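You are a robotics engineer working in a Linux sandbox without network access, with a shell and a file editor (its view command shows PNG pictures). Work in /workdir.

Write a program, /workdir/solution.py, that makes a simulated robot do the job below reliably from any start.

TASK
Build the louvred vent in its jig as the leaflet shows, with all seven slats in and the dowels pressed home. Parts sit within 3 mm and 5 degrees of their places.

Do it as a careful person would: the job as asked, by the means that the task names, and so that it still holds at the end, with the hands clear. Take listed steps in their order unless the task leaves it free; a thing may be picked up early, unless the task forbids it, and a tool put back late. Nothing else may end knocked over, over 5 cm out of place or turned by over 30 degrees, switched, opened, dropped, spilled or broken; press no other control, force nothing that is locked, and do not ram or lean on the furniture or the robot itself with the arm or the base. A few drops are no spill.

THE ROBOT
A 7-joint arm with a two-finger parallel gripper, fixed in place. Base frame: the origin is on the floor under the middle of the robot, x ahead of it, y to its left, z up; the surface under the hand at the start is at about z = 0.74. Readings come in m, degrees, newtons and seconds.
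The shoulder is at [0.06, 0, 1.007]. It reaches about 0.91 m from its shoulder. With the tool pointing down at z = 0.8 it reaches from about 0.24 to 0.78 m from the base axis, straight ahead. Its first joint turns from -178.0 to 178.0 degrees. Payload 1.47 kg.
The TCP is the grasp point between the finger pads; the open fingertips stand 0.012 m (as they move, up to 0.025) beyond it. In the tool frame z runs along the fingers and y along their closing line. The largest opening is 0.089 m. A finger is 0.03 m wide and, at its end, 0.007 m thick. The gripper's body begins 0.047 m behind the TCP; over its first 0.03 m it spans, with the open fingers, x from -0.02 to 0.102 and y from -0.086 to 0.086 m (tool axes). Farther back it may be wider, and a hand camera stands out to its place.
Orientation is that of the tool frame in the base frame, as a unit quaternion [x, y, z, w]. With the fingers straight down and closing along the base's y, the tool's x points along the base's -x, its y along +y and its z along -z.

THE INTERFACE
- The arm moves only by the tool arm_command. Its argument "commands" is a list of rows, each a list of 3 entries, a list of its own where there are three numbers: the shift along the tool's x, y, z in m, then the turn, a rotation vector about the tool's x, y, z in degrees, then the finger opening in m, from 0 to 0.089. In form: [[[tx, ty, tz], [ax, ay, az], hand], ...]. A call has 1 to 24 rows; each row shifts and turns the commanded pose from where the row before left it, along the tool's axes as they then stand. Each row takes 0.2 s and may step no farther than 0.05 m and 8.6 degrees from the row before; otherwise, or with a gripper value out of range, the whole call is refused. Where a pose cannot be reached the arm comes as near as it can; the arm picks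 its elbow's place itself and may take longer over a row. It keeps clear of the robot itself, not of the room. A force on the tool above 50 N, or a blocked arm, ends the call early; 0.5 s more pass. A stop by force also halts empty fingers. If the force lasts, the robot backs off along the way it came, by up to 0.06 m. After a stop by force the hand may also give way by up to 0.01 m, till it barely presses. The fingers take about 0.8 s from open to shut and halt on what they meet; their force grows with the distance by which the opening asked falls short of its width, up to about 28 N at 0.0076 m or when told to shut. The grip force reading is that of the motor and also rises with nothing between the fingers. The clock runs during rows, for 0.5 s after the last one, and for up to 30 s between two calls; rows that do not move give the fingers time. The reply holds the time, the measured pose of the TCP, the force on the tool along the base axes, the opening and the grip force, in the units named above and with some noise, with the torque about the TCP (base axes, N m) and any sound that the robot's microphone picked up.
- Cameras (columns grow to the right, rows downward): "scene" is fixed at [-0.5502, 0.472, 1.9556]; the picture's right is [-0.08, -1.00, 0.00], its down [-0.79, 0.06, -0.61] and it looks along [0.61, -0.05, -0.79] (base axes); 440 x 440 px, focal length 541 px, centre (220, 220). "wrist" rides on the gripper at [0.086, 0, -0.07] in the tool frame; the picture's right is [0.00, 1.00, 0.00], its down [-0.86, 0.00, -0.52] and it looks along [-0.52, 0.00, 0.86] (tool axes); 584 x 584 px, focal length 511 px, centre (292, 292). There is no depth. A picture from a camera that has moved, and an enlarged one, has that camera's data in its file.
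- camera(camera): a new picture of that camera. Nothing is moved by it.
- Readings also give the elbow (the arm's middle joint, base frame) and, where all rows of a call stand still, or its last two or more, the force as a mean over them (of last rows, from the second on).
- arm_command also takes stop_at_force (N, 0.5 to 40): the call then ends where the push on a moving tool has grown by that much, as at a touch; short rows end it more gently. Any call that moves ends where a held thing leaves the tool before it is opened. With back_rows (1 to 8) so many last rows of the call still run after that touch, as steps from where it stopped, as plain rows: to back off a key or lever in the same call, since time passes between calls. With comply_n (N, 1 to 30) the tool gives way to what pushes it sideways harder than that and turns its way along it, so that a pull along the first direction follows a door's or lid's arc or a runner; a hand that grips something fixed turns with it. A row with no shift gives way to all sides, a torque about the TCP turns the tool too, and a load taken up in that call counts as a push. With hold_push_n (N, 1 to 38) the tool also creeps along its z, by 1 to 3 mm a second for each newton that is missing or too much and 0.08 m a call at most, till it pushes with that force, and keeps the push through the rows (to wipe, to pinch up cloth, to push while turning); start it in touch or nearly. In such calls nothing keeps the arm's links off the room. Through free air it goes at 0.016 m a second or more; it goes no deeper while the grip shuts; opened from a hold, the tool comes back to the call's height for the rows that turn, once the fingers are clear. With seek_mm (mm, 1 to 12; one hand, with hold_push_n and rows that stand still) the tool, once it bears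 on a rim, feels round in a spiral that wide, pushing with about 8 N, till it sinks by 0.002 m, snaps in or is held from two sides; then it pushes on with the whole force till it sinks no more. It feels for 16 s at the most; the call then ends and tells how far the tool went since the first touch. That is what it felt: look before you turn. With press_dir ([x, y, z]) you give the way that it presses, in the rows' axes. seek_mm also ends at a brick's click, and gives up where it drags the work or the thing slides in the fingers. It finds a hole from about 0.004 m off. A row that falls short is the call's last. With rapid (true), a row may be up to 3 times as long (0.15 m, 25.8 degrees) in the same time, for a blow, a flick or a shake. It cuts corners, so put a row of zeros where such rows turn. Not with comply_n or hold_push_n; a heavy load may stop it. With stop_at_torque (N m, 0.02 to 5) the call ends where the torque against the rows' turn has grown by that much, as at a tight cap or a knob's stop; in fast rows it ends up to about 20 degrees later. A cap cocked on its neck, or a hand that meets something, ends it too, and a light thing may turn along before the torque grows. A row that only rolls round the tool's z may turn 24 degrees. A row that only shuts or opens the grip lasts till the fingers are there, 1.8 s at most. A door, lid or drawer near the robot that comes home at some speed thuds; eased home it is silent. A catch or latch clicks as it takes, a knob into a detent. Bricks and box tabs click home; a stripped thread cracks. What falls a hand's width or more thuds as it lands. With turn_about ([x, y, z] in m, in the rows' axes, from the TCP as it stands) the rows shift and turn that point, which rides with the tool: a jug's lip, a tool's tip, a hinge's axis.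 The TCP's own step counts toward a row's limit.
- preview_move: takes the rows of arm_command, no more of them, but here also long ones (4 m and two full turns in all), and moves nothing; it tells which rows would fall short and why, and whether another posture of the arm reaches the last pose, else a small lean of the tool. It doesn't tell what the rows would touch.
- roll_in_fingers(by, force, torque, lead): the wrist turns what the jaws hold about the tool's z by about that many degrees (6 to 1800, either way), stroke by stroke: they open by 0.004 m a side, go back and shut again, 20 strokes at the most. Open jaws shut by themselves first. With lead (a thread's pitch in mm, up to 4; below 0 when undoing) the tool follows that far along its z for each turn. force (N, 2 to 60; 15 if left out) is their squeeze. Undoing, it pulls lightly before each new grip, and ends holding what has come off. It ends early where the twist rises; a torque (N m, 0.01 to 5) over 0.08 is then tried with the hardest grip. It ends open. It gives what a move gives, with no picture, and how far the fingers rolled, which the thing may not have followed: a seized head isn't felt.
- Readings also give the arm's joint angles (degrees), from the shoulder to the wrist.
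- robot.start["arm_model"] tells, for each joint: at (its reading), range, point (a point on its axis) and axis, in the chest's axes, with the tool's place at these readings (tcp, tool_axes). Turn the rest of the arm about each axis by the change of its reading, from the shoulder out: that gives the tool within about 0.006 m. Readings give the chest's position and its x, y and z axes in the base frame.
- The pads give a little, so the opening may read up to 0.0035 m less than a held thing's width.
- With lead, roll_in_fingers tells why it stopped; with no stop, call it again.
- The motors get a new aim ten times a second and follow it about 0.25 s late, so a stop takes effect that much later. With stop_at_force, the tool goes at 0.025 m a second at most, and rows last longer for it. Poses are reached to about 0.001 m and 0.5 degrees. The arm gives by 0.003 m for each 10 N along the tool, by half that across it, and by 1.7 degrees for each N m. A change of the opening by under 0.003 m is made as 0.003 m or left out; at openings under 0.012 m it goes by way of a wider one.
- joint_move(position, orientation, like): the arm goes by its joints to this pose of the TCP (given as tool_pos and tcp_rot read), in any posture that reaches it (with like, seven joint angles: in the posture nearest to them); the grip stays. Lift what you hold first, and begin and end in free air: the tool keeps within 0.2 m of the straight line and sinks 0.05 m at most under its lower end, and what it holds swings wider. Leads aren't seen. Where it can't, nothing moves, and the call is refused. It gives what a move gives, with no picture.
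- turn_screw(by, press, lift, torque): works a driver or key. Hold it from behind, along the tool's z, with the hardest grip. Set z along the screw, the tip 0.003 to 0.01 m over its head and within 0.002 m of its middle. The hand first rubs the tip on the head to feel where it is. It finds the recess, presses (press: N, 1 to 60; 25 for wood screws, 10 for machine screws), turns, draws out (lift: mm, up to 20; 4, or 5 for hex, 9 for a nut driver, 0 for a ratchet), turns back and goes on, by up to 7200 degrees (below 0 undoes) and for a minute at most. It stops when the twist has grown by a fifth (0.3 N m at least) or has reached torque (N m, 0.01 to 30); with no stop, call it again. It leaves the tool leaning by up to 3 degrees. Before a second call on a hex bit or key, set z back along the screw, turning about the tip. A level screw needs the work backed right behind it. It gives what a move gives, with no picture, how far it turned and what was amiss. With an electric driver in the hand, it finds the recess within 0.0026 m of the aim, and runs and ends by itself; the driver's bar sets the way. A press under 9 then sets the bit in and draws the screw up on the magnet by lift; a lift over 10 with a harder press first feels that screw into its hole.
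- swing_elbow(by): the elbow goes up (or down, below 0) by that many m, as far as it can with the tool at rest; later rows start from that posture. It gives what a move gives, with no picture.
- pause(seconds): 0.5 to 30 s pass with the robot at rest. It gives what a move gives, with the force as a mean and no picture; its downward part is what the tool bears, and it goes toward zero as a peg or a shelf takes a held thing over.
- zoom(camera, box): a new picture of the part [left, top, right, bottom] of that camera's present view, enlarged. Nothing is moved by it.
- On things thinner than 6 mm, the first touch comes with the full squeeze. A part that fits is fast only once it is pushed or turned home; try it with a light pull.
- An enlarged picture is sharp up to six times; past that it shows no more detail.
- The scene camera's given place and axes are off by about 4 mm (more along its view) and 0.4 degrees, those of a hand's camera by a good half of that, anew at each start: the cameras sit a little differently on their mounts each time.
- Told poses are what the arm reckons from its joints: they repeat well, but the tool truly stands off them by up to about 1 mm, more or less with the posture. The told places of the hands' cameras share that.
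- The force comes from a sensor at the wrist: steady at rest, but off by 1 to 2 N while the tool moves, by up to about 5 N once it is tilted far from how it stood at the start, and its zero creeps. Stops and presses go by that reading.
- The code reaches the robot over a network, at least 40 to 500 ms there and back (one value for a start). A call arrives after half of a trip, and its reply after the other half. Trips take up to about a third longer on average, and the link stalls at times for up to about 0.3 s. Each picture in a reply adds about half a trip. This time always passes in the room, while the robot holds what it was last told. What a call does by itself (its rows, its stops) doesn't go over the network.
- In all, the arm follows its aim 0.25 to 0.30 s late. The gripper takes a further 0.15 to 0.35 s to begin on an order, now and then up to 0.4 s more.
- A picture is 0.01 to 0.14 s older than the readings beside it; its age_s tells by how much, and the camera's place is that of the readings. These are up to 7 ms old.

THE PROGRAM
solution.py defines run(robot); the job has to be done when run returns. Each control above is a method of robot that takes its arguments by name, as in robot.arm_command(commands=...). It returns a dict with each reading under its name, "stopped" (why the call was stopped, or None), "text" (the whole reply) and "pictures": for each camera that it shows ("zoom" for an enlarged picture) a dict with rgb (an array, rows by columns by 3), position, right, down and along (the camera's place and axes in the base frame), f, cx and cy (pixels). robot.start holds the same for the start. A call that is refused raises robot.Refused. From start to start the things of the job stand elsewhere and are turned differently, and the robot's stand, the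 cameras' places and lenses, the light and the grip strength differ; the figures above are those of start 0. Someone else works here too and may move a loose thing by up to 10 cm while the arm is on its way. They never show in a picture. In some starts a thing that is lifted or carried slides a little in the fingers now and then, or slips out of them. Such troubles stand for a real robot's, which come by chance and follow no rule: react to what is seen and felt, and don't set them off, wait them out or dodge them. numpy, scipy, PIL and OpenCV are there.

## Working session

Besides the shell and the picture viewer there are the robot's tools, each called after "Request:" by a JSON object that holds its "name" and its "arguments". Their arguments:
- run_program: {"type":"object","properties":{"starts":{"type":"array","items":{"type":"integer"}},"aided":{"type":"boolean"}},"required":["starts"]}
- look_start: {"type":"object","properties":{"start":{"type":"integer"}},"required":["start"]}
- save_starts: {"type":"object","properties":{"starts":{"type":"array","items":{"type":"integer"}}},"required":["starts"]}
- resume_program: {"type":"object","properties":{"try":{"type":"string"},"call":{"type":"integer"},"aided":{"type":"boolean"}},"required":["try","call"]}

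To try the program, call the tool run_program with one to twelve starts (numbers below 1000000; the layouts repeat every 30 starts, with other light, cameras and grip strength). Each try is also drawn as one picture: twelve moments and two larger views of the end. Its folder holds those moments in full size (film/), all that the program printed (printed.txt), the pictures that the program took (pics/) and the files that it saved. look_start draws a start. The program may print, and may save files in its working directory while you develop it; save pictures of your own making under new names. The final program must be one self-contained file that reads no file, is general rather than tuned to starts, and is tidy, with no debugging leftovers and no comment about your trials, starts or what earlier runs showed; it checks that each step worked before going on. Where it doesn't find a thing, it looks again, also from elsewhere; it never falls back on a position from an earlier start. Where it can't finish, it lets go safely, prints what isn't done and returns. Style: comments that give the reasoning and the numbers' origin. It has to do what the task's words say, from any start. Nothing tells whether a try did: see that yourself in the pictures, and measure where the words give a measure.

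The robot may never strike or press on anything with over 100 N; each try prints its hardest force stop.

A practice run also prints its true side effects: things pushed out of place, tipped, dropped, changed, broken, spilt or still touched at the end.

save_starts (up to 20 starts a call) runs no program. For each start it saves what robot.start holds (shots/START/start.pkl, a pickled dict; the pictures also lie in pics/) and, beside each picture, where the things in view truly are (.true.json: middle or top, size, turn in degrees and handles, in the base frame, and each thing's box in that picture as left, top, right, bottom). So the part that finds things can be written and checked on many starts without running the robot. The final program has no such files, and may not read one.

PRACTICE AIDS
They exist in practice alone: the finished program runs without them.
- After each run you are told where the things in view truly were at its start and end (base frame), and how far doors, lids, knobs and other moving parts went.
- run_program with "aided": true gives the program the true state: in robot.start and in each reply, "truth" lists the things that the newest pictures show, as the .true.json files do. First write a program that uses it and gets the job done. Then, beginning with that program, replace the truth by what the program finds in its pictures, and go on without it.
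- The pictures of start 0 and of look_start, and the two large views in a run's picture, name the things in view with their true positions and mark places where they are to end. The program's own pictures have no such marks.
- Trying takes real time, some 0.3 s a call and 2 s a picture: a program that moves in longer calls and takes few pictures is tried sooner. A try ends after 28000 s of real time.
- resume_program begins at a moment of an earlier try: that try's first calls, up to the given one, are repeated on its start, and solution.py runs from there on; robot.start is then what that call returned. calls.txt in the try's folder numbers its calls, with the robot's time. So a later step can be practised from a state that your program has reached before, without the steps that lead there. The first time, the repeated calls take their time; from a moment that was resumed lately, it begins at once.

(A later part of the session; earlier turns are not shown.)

```bash
cd /workdir && ls . src dev runs | head -120 && cat src/a_head.py src/b_arm.py
```

```text
.:
dev
pics
runs
shots
solution.py
src
start0

dev:
cal5.pkl
cal8.pkl
ctx.sh
e1.py
e2.py
ed.py
jigs.pkl
jigs.py
kin.py
lay0.pkl
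lay1.pkl
lay10.pkl
lay11.pkl
lay13.pkl
lay15.pkl
lay19.pkl
lay3.pkl
lay4.pkl
lay5.pkl
lay6.pkl
lay7.pkl
lay8.pkl
lay9.pkl
leaf.pkl
lib.py
m2.py
m3.py
meas.py
mk.py
mont.py
ov.py
plantest.py
sets.py
sv.py
t1.py
t2.py
t3.py
t4.py
t5.py
t6.py
why.py
wrap.py
x1.py
xbase.py

runs:
002_start1
003_start1
004_start2
005_start2
006_start12
007_start12
008_start12
009_start12
010_start12
011_start12
012_start12
013_start12
014_start12
015_start0
015_start3
016_start1
016_start10
016_start11
016_start13
016_start15
016_start19
016_start4
016_start5
016_start6
016_start7
016_start8
016_start9
017_start0
017_start1
017_start10
017_start11
017_start13
017_start15
017_start19
017_start3
017_start4
017_start7
017_start8
017_start9

src:
a_head.py
b_arm.py
c_eyes.py
d_parts.py
e_find.py
f_plan.py
g_build.py
"""Build the louvred vent: two jambs, two end rails, seven slats, four dowels, two cover strips.

Poses are 4 x 4 matrices in the base frame, lengths are metres and angles degrees.
The jig's frame has its origin in the middle of the plate's top, x along the jambs and away
from the robot, y to the left and z up.
"""
import functools
import itertools
import re

import cv2
import numpy as np
import scipy.fft
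from scipy.ndimage import gaussian_filter1d
from scipy.spatial import ConvexHull
from scipy.spatial.transform import Rotation

MM = 0.001


class Trouble(Exception):
    """A step did not work; the caller may look again and retry."""


# ---------------------------------------------------------------------------- poses

def pose(rot=None, pos=(0, 0, 0)):
    T = np.eye(4)
    if rot is not None:
        T[:3, :3] = rot
    T[:3, 3] = pos
    return T


def shift(x=0.0, y=0.0, z=0.0):
    return pose(pos=(x, y, z))


def turn(axis, degrees):
    return pose(Rotation.from_euler(axis, degrees, degrees=True).as_matrix())


def nudge(v):
    """A pose from a shift (m) and a rotation vector (rad)."""
    return pose(Rotation.from_rotvec(v[3:]).as_matrix(), v[:3])


def inv(T):
    return pose(T[:3, :3].T, -T[:3, :3].T @ T[:3, 3])


def apply(T, points):
    return np.asarray(points) @ T[:3, :3].T + T[:3, 3]


def rotvec(T):
    return Rotation.from_matrix(T[:3, :3]).as_rotvec()


def apart(A, B):
    """Distance and angle between two poses."""
    D = inv(A) @ B
    return np.linalg.norm(D[:3, 3]), np.degrees(np.linalg.norm(rotvec(D)))


def between(A, B, s):
    """The pose a fraction s of the way from A to B."""
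    rot = A[:3, :3] @ Rotation.from_rotvec(s * rotvec(inv(A) @ B)).as_matrix()
    return pose(rot, A[:3, 3] + s * (B[:3, 3] - A[:3, 3]))


def flat(x, y, z, heading):
    return shift(x, y, z) @ turn('z', heading)


def heading(v):
    return np.degrees(np.arctan2(v[1], v[0]))


def wrap(degrees):
    return (degrees + 180) % 360 - 180


def raised(T, by):
    return shift(z=by) @ T


def box(x, y, z):
    """A box from its three spans, as (pose, half sizes)."""
    spans = np.array([x, y, z], float)
    return pose(pos=spans.mean(1)), np.abs(spans[:, 1] - spans[:, 0]) / 2


def placed(T, boxes):
    return [(T @ B, half) for B, half in boxes]


CORNERS = np.array(list(itertools.product((-1, 1), repeat=3)), float)


def box_outline(boxes, spacing):
    """Points along the twelve edges of each box."""
    points = []
    for B, half in boxes:
        for axis in range(3):
            along = np.linspace(-1, 1, 2 + int(2 * half[axis] / spacing))
            for corner in CORNERS[CORNERS[:, axis] > 0]:
                line = np.tile(corner, (len(along), 1))
                line[:, axis] = along
                points.append(apply(B, line * half))
    return np.vstack(points)


def gap(points, boxes):
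    """Least distance from the points to the boxes, below zero inside one."""
    middle = points.mean(0)
    reach = np.linalg.norm(points - middle, axis=1).max()
    least = 0.05
    for B, half in boxes:
        if np.linalg.norm(np.maximum(np.abs((middle - B[:3, 3]) @ B[:3, :3]) - half, 0)) - reach > max(least, 0):
            continue
        out = np.abs((points - B[:3, 3]) @ B[:3, :3]) - half
        least = min(least, (np.linalg.norm(np.maximum(out, 0), axis=1) + np.minimum(out.max(1), 0)).min())
    return least


def hidden(eye, points, boxes):
    """Which points have a box between them and the eye."""
    blocked = np.zeros(len(points), bool)
    for B, half in boxes:
        origin = (eye - B[:3, 3]) @ B[:3, :3]
        rays = (points - eye) @ B[:3, :3]
        rays[np.abs(rays) < 1e-9] = 1e-9
        a, b = (-half - origin) / rays, (half - origin) / rays
        enter, leave = np.minimum(a, b).max(1), np.maximum(a, b).min(1)
        blocked |= (enter < leave) & (leave > 0) & (enter < 1)
    return blocked


# ---------------------------------------------------------------------------- the hand and the arm

OPEN = 0.089
DOWN = turn('x', 180)  # fingers down, the camera on the +x side
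STRAIGHT = 23          # joint 4 with the arm stretched
CAMERA_TILT = 31.15    # the wrist camera looks this far from the fingers' direction
WRIST_CAMERA = shift(0.0856, 0, -0.0696) @ turn('y', -CAMERA_TILT) @ turn('z', 90)


def tip(opening):
    """How far the fingertips stand beyond the TCP; the linkage swings them along an arc."""
    return np.interp(opening, [0, 0.02, 0.045, 0.07, OPEN], [0.0244, 0.0252, 0.0236, 0.0185, 0.0124])


def finger_boxes(opening):
    """Pads, their backing and the linkage in the tool frame, as measured on the hand's outline."""
    t, w = tip(opening), opening / 2
    elbow_y = np.interp(opening, [0, 0.02, 0.045, OPEN], [0.051, 0.061, 0.071, 0.086])
    elbow_z = np.interp(opening, [0, 0.02, 0.045, OPEN], [-0.036, -0.041, -0.049, -0.066])
    boxes = []
    for side in (-1, 1):
        boxes += [box((-0.016, 0.016), (side * w, side * (w + 0.007)), (t - 0.040, t)),
                  box((-0.008, 0.008), (side * (w + 0.007), side * (w + 0.0135)), (t - 0.050, t - 0.008)),
                  box((-0.014, 0.014), (side * (w + 0.004), side * (w + 0.016)), (t - 0.066, t - 0.038))]
        a, b = np.array([0, side * (w + 0.014), t - 0.047]), np.array([0, side * elbow_y, elbow_z])
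        slope = np.degrees(np.arctan2(b[2] - a[2], b[1] - a[1]))
        boxes.append((shift(*(a + b) / 2) @ turn('x', slope) @ shift(z=-side * 0.006),
                      np.array([0.007, np.linalg.norm(b - a) / 2, 0.007])))
    return boxes


BODY_BOXES = [box((-0.028, 0.028), (-0.052, 0.052), (-0.080, -0.047)),
              box((-0.036, 0.036), (-0.052, 0.052), (-0.150, -0.080)),
              box((-0.058, -0.034), (-0.017, 0.017), (-0.120, -0.080)),   # the cable's plug
              box((0.071, 0.108), (-0.014, 0.014), (-0.100, -0.063)),     # the camera
              box((-0.045, 0.045), (-0.045, 0.045), (-0.290, -0.150))]    # the last wrist link
BODY_POINTS = box_outline(BODY_BOXES, 0.008)


class Hand:
    """The hand at one opening, with what it holds, as boxes and as points on their edges."""

    def __init__(self, opening, load=()):
        fingers = finger_boxes(opening)
        self.boxes = fingers + BODY_BOXES + list(load)
        self.points = np.vstack([box_outline(fingers + list(load), 0.005), BODY_POINTS])

    def lowest(self, T):
        return (self.points @ T[2, :3]).min() + T[2, 3]


bare_hand = functools.cache(Hand)


class Kinematics:
    """The arm's model from robot.start, used to choose poses that it reaches in an easy posture."""

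    def __init__(self, start):
        model, chest = start['arm_model'], np.array(start['chest position'])
        self.zero = np.array(model['at'])
        self.low, self.high = np.array(model['range']).T + [[5], [-5]]
        self.points = np.array(model['point']) + chest
        self.axes = np.array(model['axis']) / np.linalg.norm(model['axis'], axis=1)[:, None]
        self.tool = pose(Rotation.from_matrix(np.array(model['tool_axes']).T).as_matrix(), model['tcp'] + chest)
        self.shoulder = self.points[1]

    def forward(self, q):
        """The tool's pose, and a point on and the direction of each joint's axis."""
        turns = Rotation.from_rotvec(self.axes * np.radians(q - self.zero)[:, None]).as_matrix()
        R, t = np.eye(3), np.zeros(3)
        points, axes = np.empty((7, 3)), np.empty((7, 3))
        for i in range(7):
            points[i], axes[i] = R @ self.points[i] + t, R @ self.axes[i]
            R = R @ turns[i]
            t = points[i] - R @ self.points[i]
        return pose(R, t) @ self.tool, points, axes

    def bearing(self, point):
        return heading(point - self.shoulder)

    def radius(self, point):
        return np.linalg.norm((point - self.shoulder)[:2])

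    def solve_from(self, T, q, bend=15):
        """Damped Newton steps with joint 3 held, since it only swings the elbow.

        The elbow has to stay bent by `bend`; 15 degrees leave 6 mm of reach for the model's error.
        """
        q, free = np.array(q, float), [0, 1, 3, 4, 5, 6]
        for _ in range(30):
            now, points, axes = self.forward(q)
            error = np.r_[T[:3, 3] - now[:3, 3], 0.3 * rotvec(T @ inv(now))]
            if np.linalg.norm(error) < 0.3 * MM:
                return q if q[3] > STRAIGHT + bend else None
            J = np.vstack([np.cross(axes, now[:3, 3] - points).T, 0.3 * axes.T])[:, free]
            step = np.degrees(np.linalg.solve(J.T @ J + 2e-4 * np.eye(6), J.T @ error))
            q[free] += step * min(1, 25 / np.abs(step).max())
            q = np.clip(q, self.low, self.high)
        return None

    def solve(self, T, strict=True):
        """Joint angles that reach T with the elbow up and, if strict, the wrist bent inward; or None."""
        behind = apply(T, (0, 0, -0.247))  # where the last joint's axis passes the wrist
        span = np.linalg.norm(behind - self.shoulder)
        if strict and (not 0.17 < span < 0.72 or self.radius(behind) < 0.13):
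            return None
        arm = [self.bearing(behind), np.interp(span, (0.2, 0.45, 0.7), (-30, 5, 65)), 0,
               np.interp(span, (0.2, 0.45, 0.7), (170, 125, 30))]
        wrist = self.forward(np.r_[arm, 0, 0, 0])[0][:3, :3].T @ T[:3, :3]
        q5, q6, q7 = heading(-wrist[:, 2]), np.degrees(np.arccos(wrist[2, 2])), -heading(wrist[2])
        for roll in (q7, -np.sign(q7) * 165)[:1 + (abs(q7) > 150)]:
            q = self.solve_from(T, np.clip(arm + [q5, q6, roll], self.low, self.high), 15 if strict else 5)
            if q is not None and (not strict or q[3] < 175 and q[5] > 12 and abs(q[4]) < 120):
                return q
        return None

    @staticmethod
    def strain(q):
        """Zero for an easy posture, about one where the arm is nearly stretched or folded or a joint near its end."""
        return (np.maximum([(60 - q[3]) / 20, (q[3] - 155) / 15, (30 - q[5]) / 20, (abs(q[4]) - 80) / 40,
                            (abs(q[6]) - 155) / 15], 0) ** 2).sum()

    def link_points(self, q):
        """The centre line of the forearm and wrist; these links are about 0.05 m in radius."""
        points = self.forward(q)[1]
        return np.vstack([np.linspace(points[3], points[4], 8), np.linspace(points[4], points[6], 4)])


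class Arm:
    """Sends rows. They are relative to the commanded pose, so that pose is kept here as `aim`."""

    def __init__(self, robot):
        self.robot = robot
        self.reply = robot.start
        self.kinematics = Kinematics(robot.start)
        self.aim = self.measured
        self.aim_is_exact = False
        self.opening = OPEN

    @property
    def measured(self):
        return pose(Rotation.from_quat(self.reply['tcp_rot']).as_matrix(), self.reply['tool_pos'])

    @property
    def joints(self):
        return np.array(self.reply['joint angles'])

    def follow(self, poses, step=0.03, degrees=7.0, rest=0, **options):
        """Go through the poses in straight lines; returns the reason of a stop, or None."""
        path = [self.aim]
        for T in poses:
            start = path[-1]
            distance, angle = apart(start, T)
            count = int(max(1, np.ceil(distance / step - 1e-6), np.ceil(angle / degrees - 1e-6)))
            path += [between(start, T, (i + 1) / count) for i in range(count)]
        path += [path[-1]] * rest
        for first in range(0, len(path) - 1, 24):
            part = path[first:first + 25]
            steps = [inv(A) @ B for A, B in zip(part, part[1:])]
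            rows = [[D[:3, 3].tolist(), np.degrees(rotvec(D)).tolist(), float(self.opening)] for D in steps]
            self.reply = self.robot.arm_command(commands=rows, **options)
            self.aim = part[-1]
            if self.reply['stopped']:
                self.aim = self.stopped_at(part)
                self.aim_is_exact = False
                return self.reply['stopped']
            if 'out of reach' in self.reply['text']:
                self.aim, self.aim_is_exact = self.measured, False
                raise Trouble('a pose is out of reach')
        return None

    def stopped_at(self, path):
        """After a stop at a touch the commanded pose lies on the row's line, abreast of the tool."""
        row = re.search(r'row (\d+)', self.reply['stopped'])
        if not row or "row's line" not in self.reply['stopped']:
            return self.measured
        A, B = path[int(row.group(1)) - 1], path[int(row.group(1))]
        line = B[:3, 3] - A[:3, 3]
        if np.linalg.norm(line) < 1e-6:
            return B
        along = (self.measured[:3, 3] - A[:3, 3]) @ line / (line @ line)
        return pose(B[:3, :3], A[:3, 3] + along * line)

    def move(self, *poses, **options):
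        """A move through free air, which has to arrive."""
        stopped = self.follow(poses, **options)
        if stopped:
            raise Trouble('a move was stopped: ' + stopped)
        distance, angle = apart(self.measured, self.aim)
        if distance > 4 * MM or angle > 2:
            self.aim, self.aim_is_exact = self.measured, False
            raise Trouble('a pose was not reached')

    def set_fingers(self, opening):
        self.opening = opening
        self.follow([self.aim], rest=2)
        return self.reply['width']

    def take_posture(self, q):
        """In free air: take the planned posture, which also makes `aim` exact again."""
        if self.aim_is_exact and np.abs(self.joints - q).max() < 12:
            return
        try:
            self.reply = self.robot.joint_move(position=self.aim[:3, 3].tolist(), like=q.tolist(),
                                               orientation=Rotation.from_matrix(self.aim[:3, :3]).as_quat().tolist())
        except self.robot.Refused:
            return
        self.aim_is_exact = not self.reply['stopped']
        if self.reply['stopped']:
            self.aim = self.measured
            raise Trouble('a change of posture was stopped')
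```

```bash
cd /workdir && cat src/c_eyes.py src/d_parts.py
```

```text
# ---------------------------------------------------------------------------- seeing

# Mixes of red, green and blue in which a thing stands out as brighter than what is round it.
WOOD = [(1.0, 0.0, -1.0)]             # any wood against the grey bench, the dark plate or its own shaded side
RED = [(1.4, -1.4, 0.0)]              # the frame's red wood, also against pale wood
PALE = WOOD + [(-0.9, 1.5, 0.0)]      # pale wood, also against red wood
LIT = [(0.7, 0.1, -0.35)]              # the lit top of a slat, even where the picture is overexposed
YELLOW = [(0.0, 1.6, -1.6)]
BRIGHT = [(0.3, 0.4, 0.3)]
DARK = [(-0.4, -0.5, -0.4)]
CONTRAST = 25.0            # a step of this many grey levels is more than grain or a soft shadow


def edge_points(a, b, out, face, back, spacing):
    """Rows of (point, direction, way out of the thing, normal to face the eye, normal to face away)."""
    length = np.linalg.norm(b - a)
    count = max(1, round(length / spacing))
    return [[a + (b - a) * (i + 0.5) / count, (b - a) / length, out, face, back] for i in range(count)]


def face_edges(outline, z, spacing=0.003):
    """The rim of a level face: anticlockwise round the material, clockwise round a hole in it."""
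    corners, up = np.c_[outline, np.full(len(outline), z)], np.array([0, 0, 1.0])
    return np.array([row for a, b in zip(corners, np.roll(corners, -1, 0))
                     for row in edge_points(a, b, np.cross(b - a, up) / np.linalg.norm(b - a), up, -up, spacing)])


def rectangle(x, y):
    return np.array([(x[0], y[0]), (x[1], y[0]), (x[1], y[1]), (x[0], y[1])])


def hole_edges(x, y, z, radius):
    angles = -np.linspace(0, 2 * np.pi, 20, endpoint=False)
    return face_edges(np.c_[np.cos(angles), np.sin(angles)] * radius / np.cos(np.pi / 20) + (x, y), z, radius)


def hull_edges(corners, spacing=0.003):
    """The edges of a convex body; each counts only while it lies on the body's outline."""
    hull, rows = ConvexHull(corners), []
    normals = hull.equations[:, :3]
    for i, triangle in enumerate(hull.simplices):
        for k, j in enumerate(hull.neighbors[i]):
            if normals[i] @ normals[j] < 0.9999:
                a, b = corners[np.delete(triangle, k)]
                rows += edge_points(a, b, normals[i] + normals[j], normals[i], normals[j], spacing)
    return np.array(rows)


def moved(T, edges):
    edges = edges @ T[:3, :3].T
    edges[:, 0] += T[:3, 3]
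    return edges


class Camera:
    """Holds how a camera truly sits against its told place, and the gains that undo its colour cast."""

    def __init__(self):
        self.error, self.gain = np.eye(4), np.ones(3)


class Picture:
    def __init__(self, data, camera):
        axes = np.array([data['right'], data['down'], data['along']]).T
        self.told = pose(Rotation.from_matrix(axes).as_matrix(), data['position'])
        self.camera, self.f = camera, data['f']
        self.middle = np.array([data['cx'], data['cy']]) - 0.5
        self.rgb = data['rgb'].astype(np.float32)

    @property
    def pose(self):
        return self.told @ self.camera.error

    @property
    def tool(self):
        """The wrist camera's place is told more finely than the tool's."""
        return self.told @ inv(WRIST_CAMERA)

    def pixels(self, points):
        p = apply(inv(self.pose), points)
        return self.middle + self.f * p[..., :2] / np.maximum(p[..., 2:], 1e-3)

    def cover(self, boxes, margin):
        """Blank out what these boxes hide."""
        for B, half in boxes:
            points = box_outline([(B, half + margin)], 0.01)
            points = points[apply(inv(self.pose), points)[:, 2] > 0.005]
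            if len(points) > 2:
                cv2.fillConvexPoly(self.rgb, cv2.convexHull(self.pixels(points).round().astype(np.int32)), (np.nan,) * 3)

    def sample(self, points, tint):
        """The tint's mixes at an array (rows by columns) of points in the room; NaN where they are not seen."""
        uv = np.clip(self.pixels(points), -9, 9999).astype(np.float32)
        return cv2.remap(self.rgb, uv, None, cv2.INTER_LINEAR, borderValue=(np.nan,) * 3) @ np.float32(
            tint * self.camera.gain).T

    def profiles(self, edges, offsets, tint, screens):
        """For each edge point in view, how far the tint drops at these offsets across the edge."""
        eye = self.pose[:3, 3]
        point, along, out, face, back = edges.transpose(1, 0, 2)
        distance = np.linalg.norm(point - eye, axis=1)
        ray = (point - eye) / distance[:, None]
        across = np.cross(along, ray)
        size = np.linalg.norm(across, axis=1)
        uv = self.pixels(point)
        seen = (((face * ray).sum(1) < 0) & ((back * ray).sum(1) >= 0) & (size > 0.25)
                & ((uv > 0) & (uv < self.rgb.shape[1])).all(1))
        seen[seen] = ~hidden(eye, point[seen] - 1.5 * MM * ray[seen], screens)
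        if not seen.any():
            return np.empty((0, 3)), np.empty((0, 3)), np.empty(0), np.empty((0, len(offsets)))
        across = (across * (np.sign((across * out).sum(1)) / np.maximum(size, 1e-9))[:, None])[seen]
        point, along, pixel = point[seen], along[seen], distance[seen] / self.f
        step = offsets[1] - offsets[0]
        blur = max(1.0, 0.8 * np.median(pixel) / step)
        pad = int(3 * blur + 0.5)
        line = point[:, None] + (offsets[0] + step * np.arange(-pad, len(offsets) + pad))[:, None] * across[:, None]
        values = np.mean([self.sample(line + k * 0.5 * MM * along[:, None], tint) for k in (-1, 0, 1)], 0)
        drop = -gaussian_filter1d(values, blur, 1, order=1, truncate=3).min(2)[:, pad:-pad] * blur * np.sqrt(2 * np.pi)
        keep = np.isfinite(drop[:, len(offsets) // 2])
        return point[keep], across[keep], pixel[keep], np.nan_to_num(drop[keep])


def fit(edges, guess, pictures, spread, tint=WOOD, screens=(), camera_spread=None):
    """Lay a thing's edges on the pictures.

    spread is how far the guess may be off along (m) and about (degrees) its own axes. With
    camera_spread the camera's mounting is adjusted as well. Returns the pose, the share of the
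    edge points in view that lie on a clear edge, and their number.
    """
    to_radians = np.repeat([1, np.pi / 180], 3)
    sigma = np.r_[spread * to_radians, camera_spread * to_radians if camera_spread else np.zeros(6)]
    camera, mounting = pictures[0].camera, pictures[0].camera.error
    lever = np.linalg.norm(edges[:, 0], axis=1).max()
    reach = np.clip(2.5 * max(sigma[:3].max(), sigma[3:6].max() * lever, 2 * sigma[6:9].max()), 3 * MM, 0.03)
    draws = np.random.default_rng(0).normal(size=(1500, 12)) * (np.arange(1500) > 0)[:, None]
    x, T, scatter = np.zeros(12), guess, 1.0   # x counts in spreads
    reaches = [reach]
    while reaches[-1] > 2.5 * MM:
        reaches.append(reaches[-1] / 2)
    for stage, reach in enumerate(reaches + reaches[-1:] * 2):
        offsets = np.linspace(-reach, reach, 41)
        slopes, pixels, drops = [], [], []
        for picture in pictures:
            point, across, pixel, drop = picture.profiles(moved(T, edges), offsets, tint, screens)
            twists = [np.c_[across @ F[:3, :3], np.cross(point - F[:3, 3], across) @ F[:3, :3]]
                      for F in (T, picture.pose)]
            slopes.append(np.c_[twists[0], -twists[1]] * sigma)
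            pixels.append(pixel)
            drops.append(drop)
        slope, pixel, drop = np.vstack(slopes), np.concatenate(pixels), np.vstack(drops)
        if len(drop) < 8:
            camera.error = mounting
            return guess, 0.0, 0
        rows, step = np.arange(len(drop)), offsets[1] - offsets[0]
        change = np.zeros(12)
        if stage < len(reaches) - 1:
            # Far from the answer the nearest edge may be the wrong one, so try many poses first.
            reward = np.pad(gaussian_filter1d(np.tanh(drop / CONTRAST), 1.5), ((0, 0), (1, 1)))
            some = rows[::1 + len(rows) // 500]
            trials = draws * scatter
            at = np.clip(np.rint(trials @ slope[some].T / step).astype(int) + 21, 0, 42)
            change = trials[np.argmax(reward[some, at].mean(1) - 0.002 * ((x + trials) ** 2).sum(1))]
            scatter /= 2
        expected = slope @ change
        near = np.maximum(reach / 5, 1.5 * pixel)
        peaks = np.pad((drop[:, 1:-1] >= drop[:, :-2]) & (drop[:, 1:-1] > drop[:, 2:]), ((0, 0), (1, 1)))
        merit = peaks * np.maximum(drop, 0) * np.exp(-0.5 * ((offsets - expected[:, None]) / near[:, None]) ** 2)
        at = np.clip(merit.argmax(1), 1, 39)
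        before, top, after = (drop[rows, at + k] for k in (-1, 0, 1))
        found = offsets[at] + step * np.clip(0.5 * (after - before) / np.maximum(2 * top - before - after, 1e-6), -1, 1)
        clear = peaks[rows, at] * np.tanh(np.maximum(top, 0) / (2 * CONTRAST)) ** 2
        noise = np.maximum(0.6 * pixel, reach / 12)
        for _ in range(4):
            # Neighbours along an edge share their errors, so ten points count as one.
            weight = clear / (1 + ((found - slope @ change) / noise) ** 2) ** 2 / noise ** 2 / 10
            change = np.linalg.solve(slope.T @ (weight[:, None] * slope) + np.eye(12), slope.T @ (weight * found) - x)
        x += change
        T, camera.error = guess @ nudge(x[:6] * sigma[:6]), mounting @ nudge(x[6:] * sigma[6:])
    on_edge = (clear > 0.1) & (np.abs(found - slope @ change) < np.maximum(1.2 * pixel, 0.5 * MM))
    return T, on_edge.mean(), int(on_edge.sum())


class Plan:
    """The pictures laid on one level. Edges at that height agree in all of them; others smear."""

    def __init__(self, pictures, frame, x, y, cell, tint=WOOD):
        self.frame, self.cell = frame @ shift(x[0], y[0]), cell
        columns, rows = np.meshgrid(np.arange(0, x[1] - x[0], cell), np.arange(0, y[1] - y[0], cell))
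        points = apply(self.frame, np.dstack([columns, rows, 0 * rows]))
        self.slope, views = np.zeros((2,) + rows.shape, np.float32), np.zeros(rows.shape, np.float32)
        for picture in pictures:
            image = cv2.GaussianBlur(picture.sample(points, tint[:1])[..., 0], (3, 3), 0.7)
            slope = np.array([cv2.Sobel(image, cv2.CV_32F, 1, 0), cv2.Sobel(image, cv2.CV_32F, 0, 1)]) / 3
            size = np.hypot(*slope) + 1e-3
            views += np.isfinite(size)
            self.slope += np.nan_to_num(slope / size * np.tanh(size / (1.5 * CONTRAST)))
        self.slope /= np.maximum(views, 1)

    def search(self, edges, turns, count):
        """The best places of a face's rim, as (score, pose); the poses lie in the plan's level."""
        half = int(np.linalg.norm(edges[:, 0, :2], axis=1).max() / self.cell) + 4
        size = [cv2.getOptimalDFTSize(n + half) for n in self.slope.shape[1:]]
        spectra = scipy.fft.rfft2(self.slope, size)
        best, best_turn = np.full(self.slope.shape[1:], -1.0), np.zeros(self.slope.shape[1:])
        for degrees in turns:
            turned = moved(turn('z', degrees), edges)
            column, row = np.rint(-turned[:, 0, :2] / self.cell).astype(int).T
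            stencil = np.zeros([2] + size, np.float32)
            for axis in (0, 1):
                np.add.at(stencil[axis], (row, column), -turned[:, 2, axis] / len(edges))
            score = scipy.fft.irfft2((spectra * scipy.fft.rfft2(stencil)).sum(0), size)[:len(best), :best.shape[1]]
            best_turn[score > best] = degrees
            best = np.maximum(best, score)
        rows, columns = np.nonzero(best == cv2.dilate(best, np.ones((7, 7))))
        order = np.argsort(-best[rows, columns])[:count]
        return [(best[r, c], self.frame @ flat(c * self.cell, r * self.cell, 0, best_turn[r, c]))
                for r, c in zip(rows[order], columns[order])]


# ---------------------------------------------------------------------------- the kit
# All sizes were measured in close pictures of the parts. A part's frame lies in its middle, with
# x along its length, y across its thickness and z up as it is built in.

PLATE = 0.012                                  # the jig's plate above the bench
JAMB_Y = 0.082                                 # a jamb's middle; the jig leaves it 1 mm each way
SOCKET_X = 0.131                               # the dovetail sockets
MOUTHS = -0.114 + 0.031 * np.arange(7)         # where the grooves break through a jamb's top
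HOLE_X, HOLE_Y, HOLE_DEPTH = 0.105, 0.0036, 0.017
SLOTS = 0.031 * np.arange(-3, 4)               # the slat block's slots
SLOT_FLOOR = 0.008                             # how high a slat stands in its slot
HALF_TURNS = [np.eye(4), turn('z', 180), turn('x', 180), turn('y', 180)]


def chamfered(half, by):
    return np.vstack([CORNERS * (np.array(half) - by * (1 - np.eye(3)[axis])) for axis in range(3)])


def mirrored(edges, axis):
    return edges * (1 - 2 * np.eye(3)[axis])


def all_corners(edges):
    edges = np.vstack([edges, mirrored(edges, 0)])
    return np.vstack([edges, mirrored(edges, 1)])


def jamb_top(side):
    """The top of the left jamb (side 1, its grooves face -y) or of its mirror image."""
    notches = [(x, 0.00545, 0.00545) for x in MOUTHS] + [(x, 0.0059, 0.0078) for x in (-SOCKET_X, SOCKET_X)]
    outline = [(0.15, -0.012), (0.15, 0.012), (-0.15, 0.012), (-0.15, -0.012)]
    for x, mouth, back in sorted(notches):
        outline += [(x - mouth, -0.012), (x - back, -0.005), (x + back, -0.005), (x + mouth, -0.012)]
    edges = np.vstack([face_edges(outline, 0.023)] + [hole_edges(x, HOLE_Y, 0.023, 0.0052) for x in (-HOLE_X, HOLE_X)])
    return edges if side > 0 else mirrored(edges, 1)


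def rail_top():
    """The tails and their shoulders are tapered by 1.5 mm, so the top face is that much smaller."""
    end = np.array([(0.0681, -0.009), (0.0681, -0.0034), (0.0751, -0.0057), (0.0751, 0.0057), (0.0681, 0.0034),
                    (0.0681, 0.009)])
    return face_edges(np.vstack([end, -end]), 0.023, 0.002)


def sides(corners):
    """A body's outline without that of its top face."""
    edges = hull_edges(corners)
    return edges[edges[:, 3, 2] < 0.99]


def dowel_corners():
    angles = np.linspace(0, 2 * np.pi, 16, endpoint=False)
    return np.array([(end * x, radius * np.cos(a), radius * np.sin(a)) for a in angles for end in (-1, 1)
                     for x, radius in ((0.016, 0.0033), (0.0142, 0.005))])


class Kind:
    def __init__(self, name, count, half, edges, red, rests=(np.eye(4),), twins=HALF_TURNS):
        self.name, self.count, self.half, self.edges, self.red = name, count, np.array(half), edges, red
        self.tint = RED if red else PALE
        self.rests = rests    # the ways it can lie on the bench
        self.twins = twins    # the turns after which it is the same again
        self.points = box_outline([(np.eye(4), self.half)], 0.006)


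JAMB_HALF, RAIL_HALF, SLAT_HALF = (0.15, 0.012, 0.023), (0.0766, 0.009, 0.023), (0.0765, 0.0035, 0.025)
STRIP_HALF = (0.15, 0.017, 0.007)
JAMBS = {side: Kind(name, 1, JAMB_HALF, np.vstack([jamb_top(side), sides(CORNERS * JAMB_HALF)]), True, twins=[np.eye(4)])
         for side, name in ((1, 'left jamb'), (-1, 'right jamb'))}
RAIL = Kind('end rail', 2, RAIL_HALF, np.vstack([rail_top(), sides(np.vstack([
    CORNERS * half for half in ((0.0681, 0.009, 0.023), (0.0696, 0.009, 0.019), (0.0751, 0.0057, 0.023),
                                (0.0766, 0.0072, 0.019))]))]), True)
STRIP = Kind('cover strip', 2, STRIP_HALF, np.vstack(
    [face_edges(rectangle((-0.15, 0.15), (-0.017, 0.017)), 0.007), sides(CORNERS * STRIP_HALF)]
    + [hole_edges(x, 0, 0.007, 0.0054) for x in (-HOLE_X, HOLE_X)]), True)
SLAT = Kind('slat', 7, SLAT_HALF, hull_edges(chamfered(SLAT_HALF, 1.3 * MM), 0.002), False)
SLAT.tint = LIT + PALE
SLAT_TOP = SLAT.edges[SLAT.edges[:, 0, 2] > 0.018]   # what shows of it between its neighbours
DOWEL = Kind('dowel', 4, (0.016, 0.005, 0.005), hull_edges(dowel_corners(), 0.001), False)
SLAT_BLOCK = Kind('slat block', 1, (0.045, 0.108, 0.012), hull_edges(CORNERS * (0.045, 0.108, 0.012)), False)
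DOWEL_BLOCK = Kind('dowel block', 1, (0.075, 0.02, 0.01), hull_edges(CORNERS * (0.075, 0.02, 0.01)), False)
KINDS = [*JAMBS.values(), RAIL, SLAT, DOWEL, STRIP, SLAT_BLOCK, DOWEL_BLOCK]

# The jig: side blocks, and end stops with a filler between the jambs. Its screw heads lie flush
# with the blocks and look the same from all sides, so they serve to measure the camera's mounting.
JIG_BOXES = ([box((-0.165, 0.165), (-0.110, 0.110), (-PLATE, 0))]
             + [box((a * 0.080, a * 0.140), (b * 0.095, b * 0.113), (0, 0.0135)) for a in (-1, 1) for b in (-1, 1)]
             + [box((a * 0.151, a * 0.167), (-0.099, 0.099), (0, 0.0135)) for a in (-1, 1)]
             + [box((a * 0.140, a * 0.151), (-0.069, 0.069), (0, 0.0135)) for a in (-1, 1)])
END_STOP = np.array([(0.140, -0.069), (0.151, -0.069), (0.151, -0.099), (0.167, -0.099), (0.167, 0.099),
                     (0.151, 0.099), (0.151, 0.069), (0.140, 0.069)])
JIG_RIMS = np.vstack([face_edges(END_STOP, 0), face_edges(-END_STOP, 0),
                      all_corners(face_edges(rectangle((0.080, 0.140), (0.095, 0.113)), 0))])
JIG_RIM_Z = 0.012
JIG_SCREWS = all_corners(np.vstack([hole_edges(x, y, 0.0135, 0.0034) for x, y in ((0.159, 0.082), (0.110, 0.104))]))

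JIG_WOOD = np.array([205, 180, 135])   # the end stops' colour, to which the pictures are balanced

# The jig is fixed to a bench in a corner of the room. In the jig's frame, as measured in pictures from above:
BENCH = ((-0.205, 0.485), (-0.62, 0.62))
WALLS = [box((0.49, 0.7), (-0.8, 1.2), (0, 0.9)), box((-0.8, 0.5), (-0.8, -0.63), (0, 0.9))]
AREA = ((-0.28, 0.48), (-0.62, 0.66))   # where to search; things may stick out over the free edges

# The leaflet is an A3 sheet on an easel; its frame lies in the middle of its foot, x to the back.
SHEET = turn('y', -60)
LEAFLET_EDGES = moved(SHEET, face_edges(rectangle((0, 0.3), (-0.21, 0.21)), 0))
LEAFLET_BOXES = (placed(SHEET, [box((0, 0.305), (-0.212, 0.212), (-0.01, 0.002))])
                 + [box((0.15, 0.2), (-0.212, 0.212), (-0.004, 0.265)), box((0, 0.2), (-0.212, 0.212), (-0.004, 0.004))])
```

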